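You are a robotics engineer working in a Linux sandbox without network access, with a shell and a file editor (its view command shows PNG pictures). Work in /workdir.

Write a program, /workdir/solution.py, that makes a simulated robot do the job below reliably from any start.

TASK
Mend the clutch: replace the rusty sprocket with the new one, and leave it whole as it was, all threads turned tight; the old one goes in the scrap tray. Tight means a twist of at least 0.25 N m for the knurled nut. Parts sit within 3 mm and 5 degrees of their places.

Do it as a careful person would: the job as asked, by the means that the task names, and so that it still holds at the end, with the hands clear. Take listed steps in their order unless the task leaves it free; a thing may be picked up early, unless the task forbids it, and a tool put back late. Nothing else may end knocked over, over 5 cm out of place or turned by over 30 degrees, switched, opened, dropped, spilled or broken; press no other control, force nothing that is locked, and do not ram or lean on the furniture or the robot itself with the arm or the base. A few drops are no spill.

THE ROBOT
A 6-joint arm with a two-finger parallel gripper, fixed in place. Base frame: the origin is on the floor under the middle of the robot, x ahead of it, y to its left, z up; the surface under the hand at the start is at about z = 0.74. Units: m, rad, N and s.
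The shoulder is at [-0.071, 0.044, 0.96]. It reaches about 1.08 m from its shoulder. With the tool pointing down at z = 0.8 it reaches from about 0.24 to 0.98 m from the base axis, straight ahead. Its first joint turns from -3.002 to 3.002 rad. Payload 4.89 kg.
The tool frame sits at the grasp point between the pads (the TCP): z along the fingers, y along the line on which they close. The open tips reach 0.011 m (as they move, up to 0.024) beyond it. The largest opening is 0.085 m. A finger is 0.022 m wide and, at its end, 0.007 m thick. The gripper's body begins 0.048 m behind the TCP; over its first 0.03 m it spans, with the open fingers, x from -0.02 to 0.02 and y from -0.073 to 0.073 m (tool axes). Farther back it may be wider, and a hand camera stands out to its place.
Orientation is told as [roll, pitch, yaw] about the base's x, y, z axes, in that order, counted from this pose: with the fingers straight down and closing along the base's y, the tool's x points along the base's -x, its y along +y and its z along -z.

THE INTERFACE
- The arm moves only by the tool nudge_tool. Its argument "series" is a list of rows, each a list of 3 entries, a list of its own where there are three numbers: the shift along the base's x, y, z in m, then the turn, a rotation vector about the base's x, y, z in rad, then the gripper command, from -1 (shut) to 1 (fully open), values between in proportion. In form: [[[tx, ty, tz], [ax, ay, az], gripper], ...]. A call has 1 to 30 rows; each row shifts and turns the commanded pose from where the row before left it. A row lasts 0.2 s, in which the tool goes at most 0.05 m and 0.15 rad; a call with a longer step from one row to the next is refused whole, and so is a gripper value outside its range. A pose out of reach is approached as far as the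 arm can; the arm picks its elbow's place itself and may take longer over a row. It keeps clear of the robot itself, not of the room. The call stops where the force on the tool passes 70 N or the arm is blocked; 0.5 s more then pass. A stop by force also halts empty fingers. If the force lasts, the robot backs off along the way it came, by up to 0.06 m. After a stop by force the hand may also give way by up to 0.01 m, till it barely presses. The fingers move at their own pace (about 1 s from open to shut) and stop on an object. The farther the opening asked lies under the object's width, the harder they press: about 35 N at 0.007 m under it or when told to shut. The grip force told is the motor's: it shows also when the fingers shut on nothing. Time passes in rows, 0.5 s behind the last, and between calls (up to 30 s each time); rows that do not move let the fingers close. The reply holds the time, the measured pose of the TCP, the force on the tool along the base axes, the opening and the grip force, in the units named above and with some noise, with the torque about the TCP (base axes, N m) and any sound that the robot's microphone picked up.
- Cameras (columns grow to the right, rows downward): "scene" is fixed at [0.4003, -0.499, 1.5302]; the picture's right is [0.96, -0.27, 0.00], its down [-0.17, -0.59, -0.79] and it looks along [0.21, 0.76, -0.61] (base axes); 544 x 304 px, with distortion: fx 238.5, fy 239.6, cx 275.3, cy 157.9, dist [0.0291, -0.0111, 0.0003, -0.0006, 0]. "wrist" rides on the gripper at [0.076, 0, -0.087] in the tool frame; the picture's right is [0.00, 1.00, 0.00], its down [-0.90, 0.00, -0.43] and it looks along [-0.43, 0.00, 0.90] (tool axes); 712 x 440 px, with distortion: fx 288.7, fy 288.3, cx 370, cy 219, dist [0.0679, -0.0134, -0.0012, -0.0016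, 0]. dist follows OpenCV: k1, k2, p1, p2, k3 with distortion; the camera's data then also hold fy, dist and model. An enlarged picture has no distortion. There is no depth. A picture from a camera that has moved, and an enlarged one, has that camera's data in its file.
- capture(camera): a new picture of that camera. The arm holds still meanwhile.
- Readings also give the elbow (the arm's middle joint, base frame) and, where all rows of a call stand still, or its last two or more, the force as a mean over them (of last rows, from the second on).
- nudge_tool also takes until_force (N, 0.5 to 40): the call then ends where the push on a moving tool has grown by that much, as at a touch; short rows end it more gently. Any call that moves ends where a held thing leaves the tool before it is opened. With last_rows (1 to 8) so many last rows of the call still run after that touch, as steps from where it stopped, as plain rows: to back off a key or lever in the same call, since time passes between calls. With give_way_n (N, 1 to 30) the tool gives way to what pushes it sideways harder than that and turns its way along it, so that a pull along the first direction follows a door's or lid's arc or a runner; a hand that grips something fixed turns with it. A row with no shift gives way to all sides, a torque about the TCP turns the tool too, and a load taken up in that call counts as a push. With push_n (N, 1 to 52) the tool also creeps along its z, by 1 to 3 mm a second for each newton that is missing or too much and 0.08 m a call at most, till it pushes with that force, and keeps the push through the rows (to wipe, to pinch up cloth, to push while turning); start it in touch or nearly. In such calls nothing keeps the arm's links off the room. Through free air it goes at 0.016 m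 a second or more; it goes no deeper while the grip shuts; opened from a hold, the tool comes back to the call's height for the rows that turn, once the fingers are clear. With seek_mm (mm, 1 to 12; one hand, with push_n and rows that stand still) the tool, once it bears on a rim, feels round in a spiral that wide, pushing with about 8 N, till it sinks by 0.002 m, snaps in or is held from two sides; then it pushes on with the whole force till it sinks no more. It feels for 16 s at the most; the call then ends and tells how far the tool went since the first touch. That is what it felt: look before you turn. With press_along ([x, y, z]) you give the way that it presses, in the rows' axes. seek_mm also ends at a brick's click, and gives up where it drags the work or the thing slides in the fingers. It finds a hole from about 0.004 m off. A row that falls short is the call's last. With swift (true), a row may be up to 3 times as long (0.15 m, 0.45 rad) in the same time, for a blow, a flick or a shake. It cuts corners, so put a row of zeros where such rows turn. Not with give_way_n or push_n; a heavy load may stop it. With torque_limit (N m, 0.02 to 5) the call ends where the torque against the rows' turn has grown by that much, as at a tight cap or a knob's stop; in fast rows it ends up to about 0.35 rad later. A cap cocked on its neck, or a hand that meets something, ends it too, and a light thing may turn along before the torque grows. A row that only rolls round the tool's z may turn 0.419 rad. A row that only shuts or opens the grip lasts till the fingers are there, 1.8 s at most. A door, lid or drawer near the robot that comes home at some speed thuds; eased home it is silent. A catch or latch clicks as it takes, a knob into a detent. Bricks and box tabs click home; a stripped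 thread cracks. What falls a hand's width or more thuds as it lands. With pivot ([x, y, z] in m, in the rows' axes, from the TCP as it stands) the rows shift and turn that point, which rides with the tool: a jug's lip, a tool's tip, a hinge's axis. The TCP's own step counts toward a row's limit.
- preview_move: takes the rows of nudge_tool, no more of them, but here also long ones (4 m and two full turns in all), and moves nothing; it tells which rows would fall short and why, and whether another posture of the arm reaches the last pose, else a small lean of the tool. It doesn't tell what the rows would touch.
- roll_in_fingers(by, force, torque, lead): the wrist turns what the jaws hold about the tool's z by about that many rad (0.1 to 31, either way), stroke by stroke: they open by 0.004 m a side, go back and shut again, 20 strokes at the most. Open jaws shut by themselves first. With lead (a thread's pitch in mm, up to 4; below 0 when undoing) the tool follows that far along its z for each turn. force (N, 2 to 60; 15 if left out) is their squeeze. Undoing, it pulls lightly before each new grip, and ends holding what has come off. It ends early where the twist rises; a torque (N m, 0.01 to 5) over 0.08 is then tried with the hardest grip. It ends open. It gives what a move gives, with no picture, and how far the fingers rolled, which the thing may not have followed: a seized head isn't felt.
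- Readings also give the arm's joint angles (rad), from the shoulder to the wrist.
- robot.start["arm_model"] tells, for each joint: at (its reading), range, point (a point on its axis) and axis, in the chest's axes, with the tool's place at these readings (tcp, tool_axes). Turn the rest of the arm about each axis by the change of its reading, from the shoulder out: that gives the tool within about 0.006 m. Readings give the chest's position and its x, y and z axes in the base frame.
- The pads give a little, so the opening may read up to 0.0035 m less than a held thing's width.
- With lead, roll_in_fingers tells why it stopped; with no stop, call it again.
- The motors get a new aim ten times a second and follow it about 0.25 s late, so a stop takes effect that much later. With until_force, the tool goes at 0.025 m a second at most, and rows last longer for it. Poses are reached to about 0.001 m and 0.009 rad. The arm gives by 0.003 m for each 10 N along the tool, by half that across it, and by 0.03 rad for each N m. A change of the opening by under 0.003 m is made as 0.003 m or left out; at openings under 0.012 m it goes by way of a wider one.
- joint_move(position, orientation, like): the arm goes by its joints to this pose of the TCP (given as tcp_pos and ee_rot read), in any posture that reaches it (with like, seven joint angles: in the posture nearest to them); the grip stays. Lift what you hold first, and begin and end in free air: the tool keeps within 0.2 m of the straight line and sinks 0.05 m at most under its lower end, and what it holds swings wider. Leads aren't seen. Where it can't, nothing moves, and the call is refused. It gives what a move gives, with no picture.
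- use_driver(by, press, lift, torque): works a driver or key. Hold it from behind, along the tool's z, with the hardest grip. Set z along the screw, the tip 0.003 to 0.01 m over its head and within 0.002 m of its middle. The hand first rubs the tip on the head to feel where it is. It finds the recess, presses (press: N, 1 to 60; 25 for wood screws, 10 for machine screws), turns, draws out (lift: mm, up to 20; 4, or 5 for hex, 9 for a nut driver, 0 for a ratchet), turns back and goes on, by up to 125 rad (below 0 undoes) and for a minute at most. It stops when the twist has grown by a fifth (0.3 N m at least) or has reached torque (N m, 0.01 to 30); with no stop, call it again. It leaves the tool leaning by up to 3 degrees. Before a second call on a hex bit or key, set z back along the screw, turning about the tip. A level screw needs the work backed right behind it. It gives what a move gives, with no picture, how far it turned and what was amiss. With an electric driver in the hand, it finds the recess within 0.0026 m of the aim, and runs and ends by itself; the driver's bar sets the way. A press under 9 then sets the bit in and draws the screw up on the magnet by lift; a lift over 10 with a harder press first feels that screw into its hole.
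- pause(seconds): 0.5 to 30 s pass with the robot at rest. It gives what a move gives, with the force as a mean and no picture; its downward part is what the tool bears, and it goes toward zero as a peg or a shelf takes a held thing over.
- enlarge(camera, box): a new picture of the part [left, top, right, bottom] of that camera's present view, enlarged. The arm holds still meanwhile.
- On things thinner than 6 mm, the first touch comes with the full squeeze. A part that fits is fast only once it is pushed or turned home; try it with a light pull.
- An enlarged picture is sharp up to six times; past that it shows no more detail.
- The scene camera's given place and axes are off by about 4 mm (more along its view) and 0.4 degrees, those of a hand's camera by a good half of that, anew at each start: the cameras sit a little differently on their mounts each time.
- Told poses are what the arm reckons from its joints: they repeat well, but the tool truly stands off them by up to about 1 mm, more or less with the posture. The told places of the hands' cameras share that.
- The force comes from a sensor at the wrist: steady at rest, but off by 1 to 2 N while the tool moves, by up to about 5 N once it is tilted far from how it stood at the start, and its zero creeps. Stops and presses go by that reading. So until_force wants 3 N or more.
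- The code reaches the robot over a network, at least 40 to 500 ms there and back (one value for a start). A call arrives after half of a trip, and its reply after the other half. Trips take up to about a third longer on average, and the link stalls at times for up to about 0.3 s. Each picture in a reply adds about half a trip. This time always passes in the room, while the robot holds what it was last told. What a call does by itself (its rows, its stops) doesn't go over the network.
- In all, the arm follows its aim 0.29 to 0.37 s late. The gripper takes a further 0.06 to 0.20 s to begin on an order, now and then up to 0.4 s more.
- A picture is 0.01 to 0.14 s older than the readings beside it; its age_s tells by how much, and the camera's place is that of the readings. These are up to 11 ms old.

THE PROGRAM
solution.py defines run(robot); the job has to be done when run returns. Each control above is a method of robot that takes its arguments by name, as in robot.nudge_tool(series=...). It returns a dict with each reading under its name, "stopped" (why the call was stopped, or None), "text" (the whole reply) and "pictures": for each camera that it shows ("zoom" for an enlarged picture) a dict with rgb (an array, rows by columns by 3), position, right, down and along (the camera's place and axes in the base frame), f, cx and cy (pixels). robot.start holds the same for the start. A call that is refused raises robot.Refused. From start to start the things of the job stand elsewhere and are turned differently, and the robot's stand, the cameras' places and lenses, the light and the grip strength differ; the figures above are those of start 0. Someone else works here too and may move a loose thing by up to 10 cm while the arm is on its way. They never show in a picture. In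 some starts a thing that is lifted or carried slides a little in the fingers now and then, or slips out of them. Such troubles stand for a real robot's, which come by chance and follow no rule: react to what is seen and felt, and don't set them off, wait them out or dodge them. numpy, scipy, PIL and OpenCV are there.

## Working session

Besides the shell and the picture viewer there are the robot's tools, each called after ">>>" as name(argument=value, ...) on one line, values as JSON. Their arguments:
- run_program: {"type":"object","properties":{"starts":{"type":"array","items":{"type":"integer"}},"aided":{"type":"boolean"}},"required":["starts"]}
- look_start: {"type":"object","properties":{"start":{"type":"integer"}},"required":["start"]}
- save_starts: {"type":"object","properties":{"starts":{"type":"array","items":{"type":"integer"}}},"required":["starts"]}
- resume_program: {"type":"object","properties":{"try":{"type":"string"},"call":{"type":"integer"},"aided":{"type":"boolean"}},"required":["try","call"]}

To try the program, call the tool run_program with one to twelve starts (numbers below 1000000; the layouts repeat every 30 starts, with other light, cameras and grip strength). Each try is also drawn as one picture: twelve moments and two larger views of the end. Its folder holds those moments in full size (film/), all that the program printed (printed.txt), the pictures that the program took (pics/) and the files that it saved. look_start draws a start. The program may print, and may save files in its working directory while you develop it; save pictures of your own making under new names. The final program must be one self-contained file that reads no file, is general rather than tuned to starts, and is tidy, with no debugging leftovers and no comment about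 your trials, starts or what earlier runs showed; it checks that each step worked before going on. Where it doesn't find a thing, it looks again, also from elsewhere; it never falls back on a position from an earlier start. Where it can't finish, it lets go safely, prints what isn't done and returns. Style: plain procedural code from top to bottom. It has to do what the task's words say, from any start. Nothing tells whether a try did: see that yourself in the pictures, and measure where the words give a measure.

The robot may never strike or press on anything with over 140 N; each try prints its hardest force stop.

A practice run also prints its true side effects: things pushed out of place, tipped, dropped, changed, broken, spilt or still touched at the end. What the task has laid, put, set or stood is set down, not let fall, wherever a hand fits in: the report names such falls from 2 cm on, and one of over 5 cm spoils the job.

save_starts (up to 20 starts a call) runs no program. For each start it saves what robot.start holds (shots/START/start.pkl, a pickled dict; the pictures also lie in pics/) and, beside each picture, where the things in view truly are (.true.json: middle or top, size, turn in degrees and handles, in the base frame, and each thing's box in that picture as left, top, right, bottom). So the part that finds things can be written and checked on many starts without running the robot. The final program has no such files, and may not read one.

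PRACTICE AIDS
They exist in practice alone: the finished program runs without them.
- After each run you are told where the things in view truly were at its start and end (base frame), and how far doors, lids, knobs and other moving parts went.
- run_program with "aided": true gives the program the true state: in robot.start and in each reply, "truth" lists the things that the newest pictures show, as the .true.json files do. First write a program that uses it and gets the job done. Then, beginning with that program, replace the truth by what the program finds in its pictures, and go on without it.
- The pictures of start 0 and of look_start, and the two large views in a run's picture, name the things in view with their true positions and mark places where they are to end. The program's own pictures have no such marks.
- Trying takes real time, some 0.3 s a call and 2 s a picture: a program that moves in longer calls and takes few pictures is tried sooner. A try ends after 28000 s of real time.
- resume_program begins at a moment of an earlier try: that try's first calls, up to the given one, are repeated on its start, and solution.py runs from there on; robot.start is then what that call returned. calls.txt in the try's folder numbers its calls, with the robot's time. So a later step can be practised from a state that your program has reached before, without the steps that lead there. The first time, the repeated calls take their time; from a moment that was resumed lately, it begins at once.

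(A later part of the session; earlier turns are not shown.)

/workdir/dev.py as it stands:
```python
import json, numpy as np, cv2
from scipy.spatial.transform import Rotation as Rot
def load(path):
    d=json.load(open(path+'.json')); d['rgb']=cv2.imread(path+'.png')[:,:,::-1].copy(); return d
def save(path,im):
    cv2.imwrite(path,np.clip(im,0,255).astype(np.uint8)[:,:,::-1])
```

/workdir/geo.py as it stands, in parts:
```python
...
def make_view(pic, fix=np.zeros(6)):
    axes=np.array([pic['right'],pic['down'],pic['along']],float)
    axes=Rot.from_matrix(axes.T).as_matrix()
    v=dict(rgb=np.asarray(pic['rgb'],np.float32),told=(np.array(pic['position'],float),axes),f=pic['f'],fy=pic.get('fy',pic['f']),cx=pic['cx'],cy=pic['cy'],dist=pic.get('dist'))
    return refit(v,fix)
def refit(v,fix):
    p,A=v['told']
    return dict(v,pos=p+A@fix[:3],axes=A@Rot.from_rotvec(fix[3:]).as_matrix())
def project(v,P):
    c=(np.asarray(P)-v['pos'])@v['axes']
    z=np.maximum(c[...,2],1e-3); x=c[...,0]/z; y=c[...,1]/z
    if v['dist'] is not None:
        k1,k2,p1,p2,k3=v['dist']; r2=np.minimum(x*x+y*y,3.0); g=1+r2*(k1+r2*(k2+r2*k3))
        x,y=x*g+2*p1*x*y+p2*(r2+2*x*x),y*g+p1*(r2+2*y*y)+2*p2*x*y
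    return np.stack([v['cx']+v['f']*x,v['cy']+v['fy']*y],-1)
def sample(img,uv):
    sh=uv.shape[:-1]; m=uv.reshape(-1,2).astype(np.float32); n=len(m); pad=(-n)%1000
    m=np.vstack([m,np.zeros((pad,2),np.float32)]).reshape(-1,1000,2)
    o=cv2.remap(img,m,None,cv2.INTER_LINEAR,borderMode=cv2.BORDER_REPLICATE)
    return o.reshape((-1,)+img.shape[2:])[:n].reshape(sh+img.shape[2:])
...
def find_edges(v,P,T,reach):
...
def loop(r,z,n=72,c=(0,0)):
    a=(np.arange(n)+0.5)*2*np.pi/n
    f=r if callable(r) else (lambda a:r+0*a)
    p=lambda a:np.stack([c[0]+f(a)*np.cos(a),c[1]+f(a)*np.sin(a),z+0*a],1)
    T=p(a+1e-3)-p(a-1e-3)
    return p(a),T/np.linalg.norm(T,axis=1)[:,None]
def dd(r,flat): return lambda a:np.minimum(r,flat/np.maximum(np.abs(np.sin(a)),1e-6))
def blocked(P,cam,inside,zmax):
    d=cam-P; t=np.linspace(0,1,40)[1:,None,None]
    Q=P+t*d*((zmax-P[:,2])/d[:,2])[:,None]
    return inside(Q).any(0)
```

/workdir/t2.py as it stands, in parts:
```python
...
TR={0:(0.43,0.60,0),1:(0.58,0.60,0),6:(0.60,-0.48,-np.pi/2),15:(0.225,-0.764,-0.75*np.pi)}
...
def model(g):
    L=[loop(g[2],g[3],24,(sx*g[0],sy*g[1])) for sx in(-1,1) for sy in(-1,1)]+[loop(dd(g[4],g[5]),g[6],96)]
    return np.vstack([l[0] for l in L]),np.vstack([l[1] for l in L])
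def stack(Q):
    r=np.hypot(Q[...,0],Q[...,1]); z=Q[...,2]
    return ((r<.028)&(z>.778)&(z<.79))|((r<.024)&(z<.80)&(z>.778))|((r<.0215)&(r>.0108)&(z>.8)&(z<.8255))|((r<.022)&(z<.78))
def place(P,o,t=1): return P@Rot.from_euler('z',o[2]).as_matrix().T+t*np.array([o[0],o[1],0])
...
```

View /workdir/pics/m1.png

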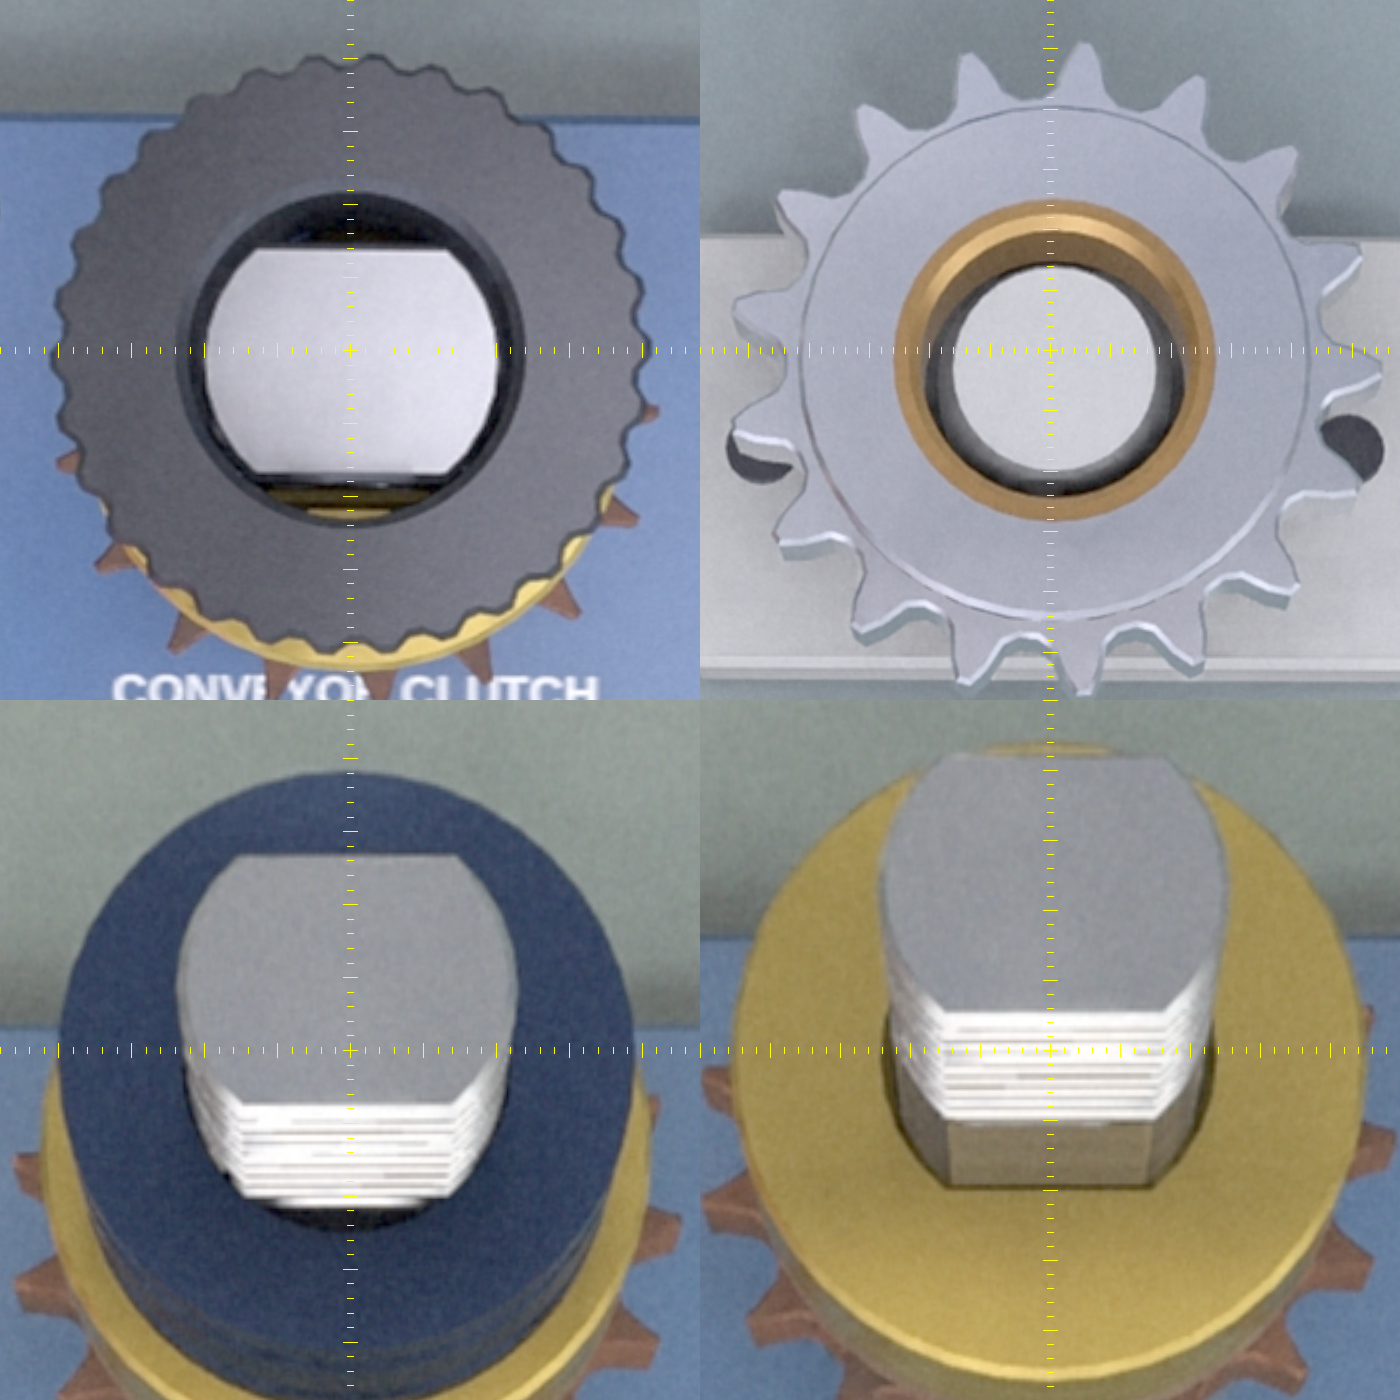

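```bash
cd /workdir && cat > t5.py <<'EOF'
from dev import *
out=[]
for f in ['008_start0/pics/125','008_start0/pics/145','008_start0/pics/166','009_start0/pics/224']:
    im=load('runs/'+f+'_zoom')['rgb'][50:310,205:495].astype(np.float32)
    im=cv2.resize(255*(im/255)**0.55,None,fx=2.4,fy=2.4,interpolation=cv2.INTER_CUBIC); out.append(im)
save('pics/m1.png',np.vstack([np.hstack(out[:2]),np.hstack(out[2:])]))
EOF
python3 t5.py
```

```text
(no output)
```

View /workdir/pics/m1.png

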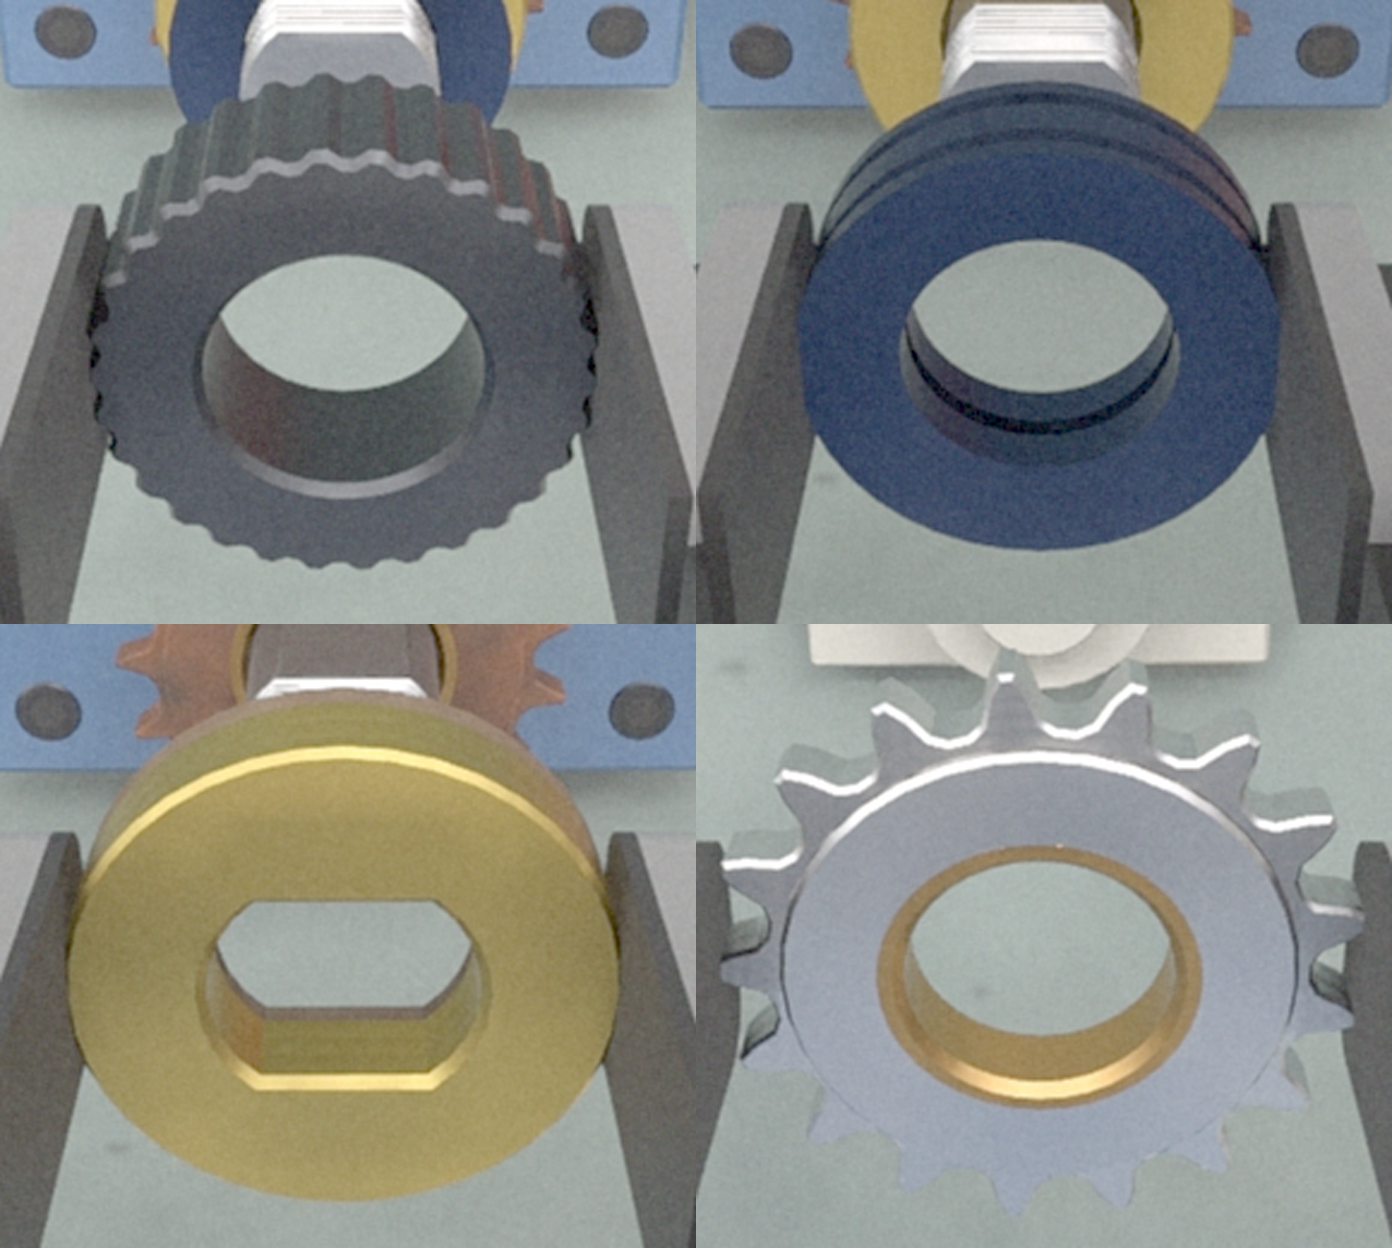

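```bash
cd /workdir && cat >> geo.py <<'EOF'
def radius_of(part,side,z,a):
    prof=np.array(part[side]); r=np.interp(z*1e3,prof[:,0],prof[:,1])*1e-3
    if side=='outer' and 'knurl' in part:
        n,amp=part['knurl']; r=r+amp*1e-3*np.clip(1.3*np.cos(n*a),-1,1)
    if part.get('flats',(0,0))[0]==side:
        r=np.minimum(r,(r-part['flats'][1]*1e-3)/np.maximum(np.abs(np.sin(a)),1e-6))
    return r
def solid(part,Q,eps=1.2e-4):
    r=np.hypot(Q[...,0],Q[...,1]); a=np.arctan2(Q[...,1],Q[...,0]); z=Q[...,2]
    m=(z>eps)&(z<part['outer'][-1][0]*1e-3-eps)&(r<radius_of(part,'outer',z,a)-eps)
    return m&(r>radius_of(part,'inner',z,a)+eps) if 'inner' in part else m
def rims(part):
    L=[]
    for side in('outer','inner'):
        for z,r in part.get(side,[]): L.append(loop(lambda a:radius_of(part,side,z*1e-3+0*a,a),z*1e-3,120 if side=='outer' else 72))
    for z,r in part.get('marks',[]): L.append(loop(r*1e-3,z*1e-3,72))
    return np.vstack([l[0] for l in L]),np.vstack([l[1] for l in L]),np.concatenate([[i]*len(l[0]) for i,l in enumerate(L)])
def rot(o): return (Rot.from_rotvec([o[3],o[4],0])*Rot.from_rotvec([0,0,o[5]])).as_matrix()
def draw(v,P,w,q=None,k=3):
    uv=project(v,P); c=uv.mean(0); h=int(np.abs(uv-c).max()+12); x0,y0=int(c[0]-h),int(c[1]-h)
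    im=cv2.warpAffine(255*(v['rgb']/255)**0.6,np.float32([[k,0,-x0*k],[0,k,-y0*k]]),(2*h*k,2*h*k),flags=cv2.INTER_CUBIC)
    for p,ww in zip((uv-[x0,y0])*k,w):
        if ww>0: cv2.circle(im,(int(p[0]*16),int(p[1]*16)),16,(255,0,0) if ww>0.4 else (0,255,255),-1,cv2.LINE_AA,4)
    return cv2.resize(im,(700,700),interpolation=cv2.INTER_AREA)
EOF
cat > t6.py <<'EOF'
from dev import *; from geo import *
import glob
exec(open('t2.py').read().split('data={}')[0].split('import glob,sys')[1])
def nut(g): 
    ro,c,ri,d,dz,amp=g*1e3
    return dict(outer=[(0,ro-c),(c,ro),(14-c,ro),(14,ro-c)],inner=[(0,ri+d),(dz,ri),(14-dz,ri),(14,ri+d)],knurl=(30,amp))
gn0=np.array([20.5,.5,11.2,.8,.8,.45])*1e-3
x0=np.load('cal17b.npy')[:43]
views=[(i,make_view(load(f[:-4]))) for i,s in enumerate(TR) for f in sorted(glob.glob(f'runs/017_start{s}/pics/*_zoom.png'))[:5]]
def allpts(x,i):
    P,T=model(x[:7]); Pn,Tn,idn=rims(nut(x[43:49])); R=rot([0,0,0,0,0,x[49+i]])
    return np.vstack([P,Pn@R.T+[0,0,.812]]),np.vstack([T,Tn@R.T]),Pn,R
def vw(x,j):
    i,v=views[j]; return refit(v,x[10+9*i:16+9*i]+np.r_[x[53+2*j:55+2*j],0,0,0,0])
x=np.r_[x0,gn0,np.zeros(4),np.zeros(40)]
for i in range(4):
    j=5*i; w=vw(x,j); sc=[]
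    for ph in np.arange(0,12,1.):
        x[49+i]=np.radians(ph); P,T,Pn,R=allpts(x,i); o=x[7+9*i:10+9*i]
        q,n,st,off=find_edges(w,place(P,o),place(T,o,0),4); sc.append((st*np.exp(-off**2/2))[192+240:192+480].sum())
    x[49+i]=np.radians(np.argmax(sc)); print(np.round(sc))
for it,reach in enumerate([4,3,2,2,1.5,1.5]):
    obs=[]
    for j,(i,v) in enumerate(views):
        P,T,Pn,R=allpts(x,i)
        o=x[7+9*i:10+9*i]; w=vw(x,j); cam=place((w['pos']-[o[0],o[1],0])[None],[0,0,-o[2]])[0]
        nn=nut(x[43:49])
        vis=np.r_[~blocked(P[:192],cam,stack,.83),~blocked(Pn,(cam-[0,0,.812])@R,lambda Q:solid(nn,Q)|((np.hypot(Q[...,0],Q[...,1])<.011)&(Q[...,2]<.009)),.0141)]
        q,n,st,off=find_edges(w,place(P,o),place(T,o,0),reach); v['soft']=w['soft']
        obs.append((j,i,q,n,vis*np.clip((st-3)/12,0,1)))
    def res(x):
        Ps=[place(allpts(x,i)[0],x[7+9*i:10+9*i]) for i in range(4)]
        R=[w*((project(vw(x,j),Ps[i])-q)*n).sum(1) for j,i,q,n,w in obs]
        for i in range(4): R.append(x[10+9*i:16+9*i]/np.array([.002]*3+[.004]*3))
        R+=[(x[:7]-g0)/0.003,(x[43:49]-gn0)/.001,x[53:]/.0001]
        return np.concatenate(R)
    r=least_squares(res,x,loss='cauchy',f_scale=0.6,x_scale=1e-3,max_nfev=6); x=r.x
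    f=r.fun[:-77]; print(reach,np.median(np.abs(f[f!=0])),np.round(x[:7]*1000,2),np.round(x[43:49]*1000,2))
for i,s in enumerate(TR): print(s,np.round((x[7+9*i:10+9*i]-TR[s])*1000,2),np.round(x[10+9*i:16+9*i]*1000,2))
np.save('cal17c.npy',x)
save('pics/m1.png',np.hstack([draw(vw(x,j),place(allpts(x,obs[j][1])[0],x[7+9*obs[j][1]:10+9*obs[j][1]])[96:],obs[j][4][96:]) for j in (0,6)]))
EOF
time python3 t6.py
```

```text
[2947. 3947. 3993. 3063. 1847.  926.  430.  303.  364.  452.  984. 1891.]
[3568. 4727. 4741. 3652. 2299. 1049.  538.  354.  401.  529. 1166. 2395.]
[2153. 2793. 2794. 2161. 1294.  661.  321.  230.  221.  370.  675. 1310.]
[3049. 4151. 4137. 3023. 1778.  865.  428.  325.  300.  425.  890. 1857.]
4 0.4167080392659802 [ 43.98  25.     4.94 752.58  10.48   8.04 822.  ] [ 2.037e+01 -2.000e-02  1.125e+01  8.700e-01  4.900e-01  3.200e-01]
3 0.2702878343816164 [ 44.28  25.17   4.98 752.23  10.56   8.1  822.23] [20.69  0.07 11.39  0.86  0.34  0.33]
2 0.19227032610424194 [ 44.61  25.36   5.02 751.83  10.64   8.16 822.34] [20.88  0.03 11.49  0.87  0.24  0.34]
2 0.1799636558547358 [ 44.36  25.21   4.99 752.25  10.57   8.11 822.39] [2.075e+01 2.000e-02 1.142e+01 8.700e-01 2.200e-01 3.400e-01]
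1.5 0.16513163542831538 [ 43.93  24.97   4.94 752.92  10.47   8.03 822.44] [2.054e+01 1.000e-02 1.131e+01 8.400e-01 2.000e-01 3.400e-01]
1.5 0.16503917058271092 [ 43.73  24.86   4.92 753.28  10.42   7.99 822.48] [20.46  0.   11.26  0.84  0.17  0.34]
0 [0.27 0.52 2.68] [ 0.66 -1.27  1.49  3.4   4.28 -3.03]
1 [ 0.38  0.03 -4.65] [-1.40054e+03 -6.60000e-01 -5.90000e-01  2.83000e+00 -2.40000e-01
  4.61000e+00]
6 [ 0.8   0.79 -2.41] [ 0.81 -5.38 -1.55 -0.13 -0.96  1.29]
15 [1.99 0.27 4.65] [ 0.08 20.68 -3.1   4.61  2.53 -8.85]
real	0m12.147s
user	0m15.309s
sys	0m0.395s
```

View /workdir/pics/m1.png

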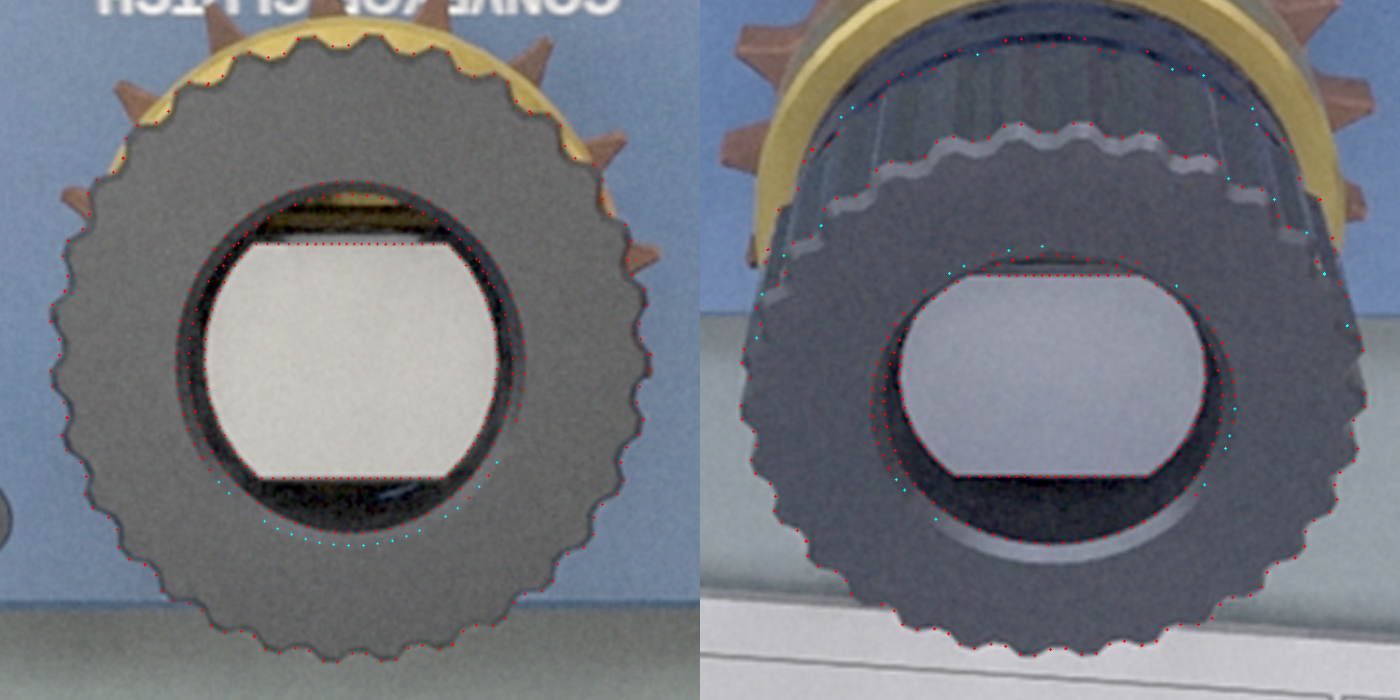

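```bash
cd /workdir && cat >> geo.py <<'EOF'
def strength(v,P,T):
    uv=project(v,P); t=project(v,P+2e-4*T)-uv; t/=np.linalg.norm(t,axis=-1,keepdims=True)+1e-9
    n=np.stack([-t[...,1],t[...,0]],-1)
    if 'soft' not in v: v['soft']=cv2.GaussianBlur(np.sqrt(v['rgb']+6)*16,(0,0),0.7)
    return np.linalg.norm(sample(v['soft'],uv+0.5*n)-sample(v['soft'],uv-0.5*n),axis=-1)
def gauss_newton(fun,x,x0,sig,scale,n=3,h=1e-5):
    for _ in range(n):
        e,w=fun(x); J=np.stack([(fun(x+h*d)[0]-e)/h for d in np.eye(len(x))],1)
        w=w/(1+(e/scale)**2)/0.25
        H=J.T@(w[:,None]*J)+np.diag(sig**-2.0)
        x=x-np.linalg.solve(H,J.T@(w*e)+(x-x0)/sig**2)
    return x,H
def emap(items,rs,zs,shape=lambda r:r,n=120,power=0.7):
    E=np.zeros((len(zs),len(rs)))
    for v,R,t in items:
        for j,r in enumerate(rs):
            P,T=loop(shape(r),0,n); PP=P[None]+np.array([0,0,1])*zs[:,None,None]
            E[:,j]+=(strength(v,PP@R.T+t,np.broadcast_to(T@R.T,PP.shape))**power).mean(1)
    return E/len(items)
def show_emap(E,rs,zs,k=6):
    im=cv2.applyColorMap(np.uint8(255*(E-E.min())/(E.max()-E.min())),cv2.COLORMAP_INFERNO)[::-1,:,::-1]
    im=cv2.resize(im,None,fx=k,fy=k,interpolation=cv2.INTER_CUBIC)
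    for j,r in enumerate(rs*1e3):
        if abs(r-round(r))<1e-3: cv2.putText(im,str(round(r)),(j*k-4,im.shape[0]-4),0,0.4,(0,255,255)); cv2.line(im,(j*k+k//2,im.shape[0]-22),(j*k+k//2,im.shape[0]-16),(0,255,255))
    for j,z in enumerate(zs[::-1]*1e3):
        if abs(z-round(z))<1e-3: cv2.putText(im,str(round(z)),(8,j*k+7),0,0.4,(0,255,255)); cv2.line(im,(0,j*k+k//2),(6,j*k+k//2),(0,255,255))
    return im
def peaks(E,rs,zs,n=8):
    m=(E==ndimage.maximum_filter(E,5)); I=np.argwhere(m); I=I[np.argsort(-E[m])][:n]
    return [(round(rs[j]*1e3,2),round(zs[i]*1e3,2),round(E[i,j],1)) for i,j in I.tolist()]
np.set_printoptions(suppress=True,linewidth=200,legacy='1.25')
EOF
cat > t7.py <<'EOF'
from dev import *; from geo import *
import glob,pickle
exec(open('t2.py').read().split('data={}')[0].split('import glob,sys')[1])
x0=np.load('cal17b.npy')[:43]
views=[(i,make_view(load(f[:-4]))) for i,s in enumerate(TR) for f in sorted(glob.glob(f'runs/017_start{s}/pics/*_zoom.png'))[:5]]
def vw(x,j):
    i,v=views[j]; return refit(v,x[10+9*i:16+9*i]+np.r_[x[43+2*j:45+2*j],0,0,0,0])
x=np.r_[x0,np.zeros(40)]; xp=np.r_[g0,np.concatenate([np.r_[TR[s],np.zeros(6)] for s in TR]),np.zeros(40)]
sig=np.r_[[.002]*7,[.002,.002,.01,.0015,.0015,.0015,.003,.003,.003]*4,[.00012]*40]
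for reach in [2,1.5]:
    obs=[]; P,T=model(x[:7])
    for j,(i,v) in enumerate(views):
        o=x[7+9*i:10+9*i]; w=vw(x,j); cam=place((w['pos']-[o[0],o[1],0])[None],[0,0,-o[2]])[0]
        q,n,st,off=find_edges(w,place(P,o),place(T,o,0),reach); v['soft']=w['soft']
        obs.append((j,i,q,n,~blocked(P,cam,stack,.83)*np.clip((st-3)/12,0,1)*0.3))
    def fun(x):
        P,T=model(x[:7])
        return np.concatenate([((project(vw(x,j),place(P,x[7+9*i:10+9*i]))-q)*n).sum(1) for j,i,q,n,w in obs]),np.concatenate([o[4] for o in obs])
    x,H=gauss_newton(fun,x,xp,sig,0.5); print(np.round(x[:7]*1e3,2),np.round(np.sqrt(np.diag(np.linalg.inv(H)))[:16]*1e3,2))
for i,s in enumerate(TR): print(s,np.round((x[7+9*i:10+9*i]-TR[s])*1000,2),np.round(x[10+9*i:16+9*i]*1000,2))
np.save('cal17c.npy',x)
items=[(vw(x,j),rot([0,0,0,0,0,x[9+9*i]+np.radians(1.5)]),np.r_[x[7+9*i:9+9*i],0.8]) for j,(i,v) in enumerate(views)]
zs=np.arange(.018,.0281,.0001); out=[]
rs=np.arange(.0095,.0135,.0001); E=emap(items,rs,zs); print(peaks(E,rs,zs)); out.append(show_emap(E,rs,zs))
rs=np.arange(.0185,.0225,.0001); E=emap(items,rs,zs,lambda r:(lambda a:r+.00038*np.clip(1.3*np.cos(30*a),-1,1)),240); print(peaks(E,rs,zs)); out.append(show_emap(E,rs,zs))
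rs=np.arange(.009,.012,.0001); items=[(v,R@rot([0,0,0,0,0,-np.radians(1.5)]),t) for v,R,t in items]; E=emap(items,rs,zs,lambda r:dd(r,r-.00245)); print(peaks(E,rs,zs)); out.append(show_emap(E,rs,zs))
save('pics/m1.png',np.hstack(out))
EOF
time python3 t7.py
```

```text
[ 44.01  25.01   4.95 751.26  10.48   8.04 820.92] [0.05 0.03 0.01 0.69 0.02 0.01 0.67 0.06 0.06 1.97 0.15 0.3  0.61 0.52 0.89 1.75]
[ 44.01  25.01   4.95 751.25  10.48   8.04 820.91] [0.05 0.03 0.01 0.69 0.02 0.01 0.67 0.06 0.06 1.97 0.15 0.3  0.61 0.51 0.89 1.75]
0 [ 0.04  0.3  -0.13] [ 0.95 -1.82  1.93  3.03  3.17 -0.47]
1 [ 0.17 -0.12 -2.83] [-2.11 -1.35 -0.18  3.05  0.49  2.97]
6 [ 0.25  0.62 -2.39] [ 0.6  -1.13 -0.89 -0.47 -1.02  1.27]
15 [ 1.34  0.34 -2.31] [-0.24 -0.5  -2.63  4.55 -0.46 -2.5 ]
[(10.4, 21.2, 11.3), (11.3, 24.3, 11.0), (12.0, 25.6, 8.5), (11.2, 26.6, 6.4), (10.7, 27.4, 6.4), (9.5, 19.3, 5.3), (12.0, 18.1, 4.9), (12.0, 21.0, 3.8)]
[(20.6, 24.4, 9.4), (20.0, 25.3, 7.4), (21.6, 20.4, 3.7)]
[(10.5, 20.9, 17.2), (11.4, 24.2, 7.9), (12.0, 25.6, 7.2), (10.7, 25.4, 6.0), (10.2, 26.2, 5.8), (10.8, 27.6, 5.4)]
real	0m4.737s
user	0m5.347s
sys	0m0.123s
```

View /workdir/pics/m1.png

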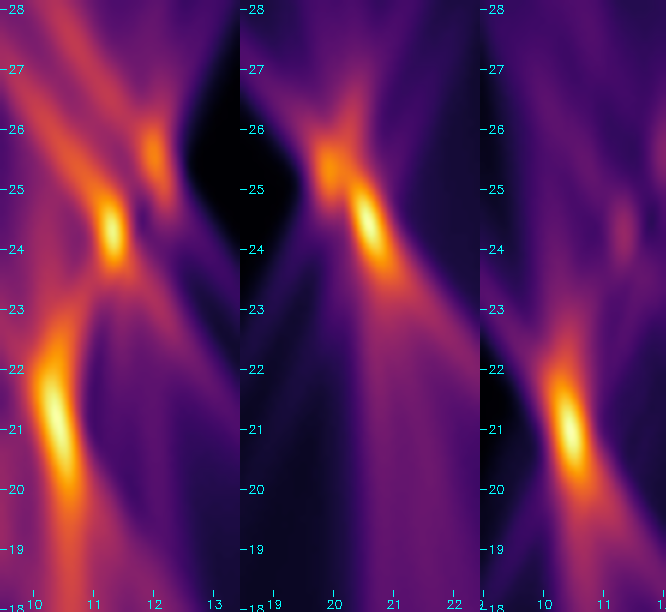

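```bash
cd /workdir && cat > t8.py <<'EOF'
from dev import *; from geo import *
import glob
x=np.load('cal17c.npy'); up=np.r_[0,.43*.0006,-.9*.0006,0,0,0]
fix={s:x[10+9*i:16+9*i]+up for i,s in enumerate([0,1,6,15])}
PARTS=dict(
nut=dict(outer=[(0,19.9),(.75,20.6),(13.25,20.6),(14,19.9)],inner=[(0,12.1),(.8,11.3),(13.2,11.3),(14,12.1)],knurl=(30,.38)),
spring=dict(outer=[(0,19.9),(12,19.9)],inner=[(0,11.4),(12,11.4)]),
plate=dict(outer=[(0,23),(10.2,23),(11,22.2)],inner=[(0,12.1),(.8,11.3),(10.2,11.3),(11,12.1)],flats=('inner',2.5)),
new=dict(outer=[(0,21.4),(7.5,21.4),(8,20.9)],inner=[(0,12.1),(.8,11.3),(7.2,11.3),(8,12.1)],marks=[(8,13.3)]))
def fit(v,part,o,sig,span=.004):
    P,T,idx=rims(part); o=np.array(o,float); o0=o.copy(); h=part['outer'][-1][0]*1e-3
    def vis(o): return ~blocked(P,(v['pos']-o[:3])@rot(o),lambda Q:solid(part,Q),h+1e-4)
    m=vis(o); best=[]
    g=np.arange(-span,span+1e-5,.0004); D=np.stack(np.meshgrid(g,g,[0]),-1).reshape(-1,3)
    for sp in (np.radians(np.arange(0,12,2)) if 'knurl' in part else [o[5]]):
        R=rot(np.r_[o[:5],sp]); PP=(P[m][::2]@R.T+o[:3])[None]+D[:,None]
        s=np.sqrt(strength(v,PP,np.broadcast_to(T[m][::2]@R.T,PP.shape))).mean(1); best.append((s.max(),sp,s.argmax()))
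    s,sp,k=max(best); o[:3]+=D[k]; o[5]=sp; o0[[0,1,5]]=o[[0,1,5]]
    for reach in (3,2,1.5,1.5):
        m=vis(o); R=rot(o); q,n,st,off=find_edges(v,P@R.T+o[:3],T@R.T,reach); w=m*np.clip((st-3)/12,0,1)*0.3
        o,H=gauss_newton(lambda o:(((project(v,P@rot(o).T+o[:3])-q)*n).sum(1),w),o,o0,np.array(sig),max(.5,reach/4))
    return o,(P@rot(o).T+o[:3]),w/0.3,off
def held(v,drop):
    p,A=v['told']; return np.r_[p+A@np.array([0,.9*.076+.43*.087-0.074+0.0,0]),0][:3]
A='runs/008_start0/pics/'; B='runs/009_start0/pics/'
def tcp(v):
    p,Ax=v['told']; f=np.array([Ax[0,2],Ax[1,2],0]); f/=np.linalg.norm(f); return p+0.076*f-[0,0,.087]
if __name__=='__main__':
  S={'spring':[(A+'152',0,(.53,.47,.74,0)),(A+'145',0,-.0242)],'plate':[(A+'172',0,(.61,.471,.74,0)),(A+'166',0,-.0231)],'nut':[(A+'132',0,(.45,.47,.74,0)),(A+'125',0,-.024)],
  'new':[(B+'224',0,-.0215)]+[(f[:-9],s,c+(0.76,0)) for s,c in {0:(.62,.57),1:(.77,.57),6:(.57,-.67),15:(.071,-.877)}.items() for f in sorted(glob.glob(f'runs/017_start{s}/pics/*_zoom.png'))[5:]]}
  out=[];ims=[]
  for name,L in S.items():
    items=[]; part=PARTS[name]; h=part['outer'][-1][0]*1e-3
    for f,s,c in L:
        v=make_view(load(f+'_zoom'),fix[s]); hd=not isinstance(c,tuple)
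        o=np.r_[tcp(v)+[0,0,c],0,0,0] if hd else np.r_[c[:3],0,0,0]
        o1,PP,w,off=fit(v,part,o,[.01,.01,.003 if hd else .0003,.01 if hd else .002,.01 if hd else .002,.1])
        print(name,f[-22:],np.round((o1-o)*1e3,2),np.round(np.median(np.abs(off[w>.4])),2)); items.append((v,rot(o1),o1[:3]))
        if hd: ims.append(draw(v,PP,w))
    zs=np.arange(-.002,h+.0021,.0001)
    shp=(lambda r:dd(r,r-.0025)) if name=='plate' else (lambda r:r)
    rs=np.arange(.010,.0145,.0001); E=emap(items,rs,zs,shp); print(' in',peaks(E,rs,zs)); out.append(show_emap(E,rs,zs,4))
    rs=np.arange(.019,.024,.0001); E=emap(items,rs,zs); print(' out',peaks(E,rs,zs)); out.append(show_emap(E,rs,zs,4))
  H=max(o.shape[0] for o in out); save('pics/m1.png',np.hstack([np.pad(o,((H-o.shape[0],0),(0,5),(0,0))) for o in out]))
  save('pics/m2.png',np.vstack([np.hstack(ims[:2]),np.hstack(ims[2:])]))
EOF
time python3 t8.py
```

```text
spring ns/008_start0/pics/152 [-0.38  0.54 -0.05  0.78  0.14 17.  ] 0.16
spring ns/008_start0/pics/145 [ 0.18  0.   -0.67  6.88  1.16 -0.  ] 0.1
 in [(11.5, 11.0, 7.6), (11.2, 1.6, 6.6), (11.5, 1.0, 6.5), (10.3, 8.9, 5.6), (11.3, 7.2, 5.1), (11.2, 5.6, 4.6), (10.0, 7.3, 4.1), (10.5, 6.7, 4.1)]
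 out [(19.9, 12.0, 8.8), (20.3, 11.4, 7.6), (19.9, 0.0, 6.2), (19.1, -2.0, 5.6), (21.7, 9.7, 4.6), (20.2, 2.6, 4.6), (22.2, 8.5, 4.6), (20.1, 2.3, 4.6)]
plate ns/008_start0/pics/172 [0.35 0.23 0.14 1.4  0.22 0.54] 0.44
plate ns/008_start0/pics/166 [ 0.38  0.89 -0.43  6.42 -1.54 -3.06] 0.33
 in [(11.3, 10.1, 11.2), (12.0, 11.2, 9.6), (11.2, 1.3, 5.2), (10.4, 13.0, 4.6), (10.1, 6.7, 4.5), (10.0, 6.3, 4.5), (10.3, 4.5, 4.1), (13.4, 6.2, 3.8)]
 out [(22.9, 10.1, 9.4), (22.4, 11.0, 9.0), (23.0, 0.2, 4.2), (19.0, -1.5, 4.0), (20.9, 6.3, 4.0), (20.6, 5.7, 4.0), (20.1, 4.7, 3.8), (19.4, 0.2, 3.7)]
nut ns/008_start0/pics/132 [ -0.01   0.12   0.19   1.45   0.05 -16.62] 0.32
nut ns/008_start0/pics/125 [  0.56  -0.16  -0.69   0.57   2.23 188.41] 0.37
 in [(11.4, 13.0, 9.8), (12.1, 14.2, 8.1), (11.2, 1.4, 6.4), (11.7, 0.6, 6.3), (12.5, -0.6, 5.3), (13.4, -1.7, 4.4), (13.5, 9.2, 3.1), (10.0, 9.0, 3.1)]
 out [(20.3, 13.7, 6.8), (20.8, 12.8, 6.7), (19.8, 14.5, 5.9), (20.9, 2.2, 5.0), (20.7, 0.2, 4.8), (20.0, -1.3, 4.3), (21.6, 3.7, 4.1), (23.1, 9.2, 3.7)]
new ns/009_start0/pics/224 [ 0.55  0.19  0.06  3.9   9.16 -3.98] 0.24
new ns/017_start0/pics/038 [  -0.15    0.39    0.13   -0.28    0.16 -103.37] 0.47
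new ns/017_start0/pics/041 [-0.22  0.34  0.04  0.42  0.16 10.57] 0.52
new ns/017_start1/pics/038 [ 0.32 -0.47  0.03 -0.79 -0.08 -2.58] 0.34
new ns/017_start1/pics/041 [ 0.13 -0.28  0.06  0.69  0.14 18.98] 0.42
new ns/017_start6/pics/039 [ 0.37  0.51  0.03  0.01  0.24 -6.78] 0.4
new ns/017_start6/pics/043 [ 0.24  0.53  0.11  0.15 -0.85 -9.6 ] 0.4
new s/017_start15/pics/040 [ -0.19   0.34   0.01   0.34   0.64 -17.36] 0.47
new s/017_start15/pics/044 [-0.27  0.29  0.06 -0.38 -0.19 25.34] 0.5
 in [(11.2, 7.1, 12.7), (13.4, 8.0, 9.8), (10.0, 2.9, 8.7), (11.7, 8.9, 8.0), (10.9, 1.8, 6.7), (11.2, 1.0, 6.5), (13.0, 6.6, 6.5), (12.2, 4.9, 5.9)]
 out [(21.5, 7.5, 7.3), (20.9, 7.9, 7.1), (21.3, 6.9, 6.5), (21.1, 8.6, 6.3), (22.9, 6.1, 3.9), (22.6, 5.1, 3.8), (22.4, 4.6, 3.7), (22.1, 5.4, 3.4)]
real	0m3.758s
user	0m3.847s
sys	0m0.143s
```

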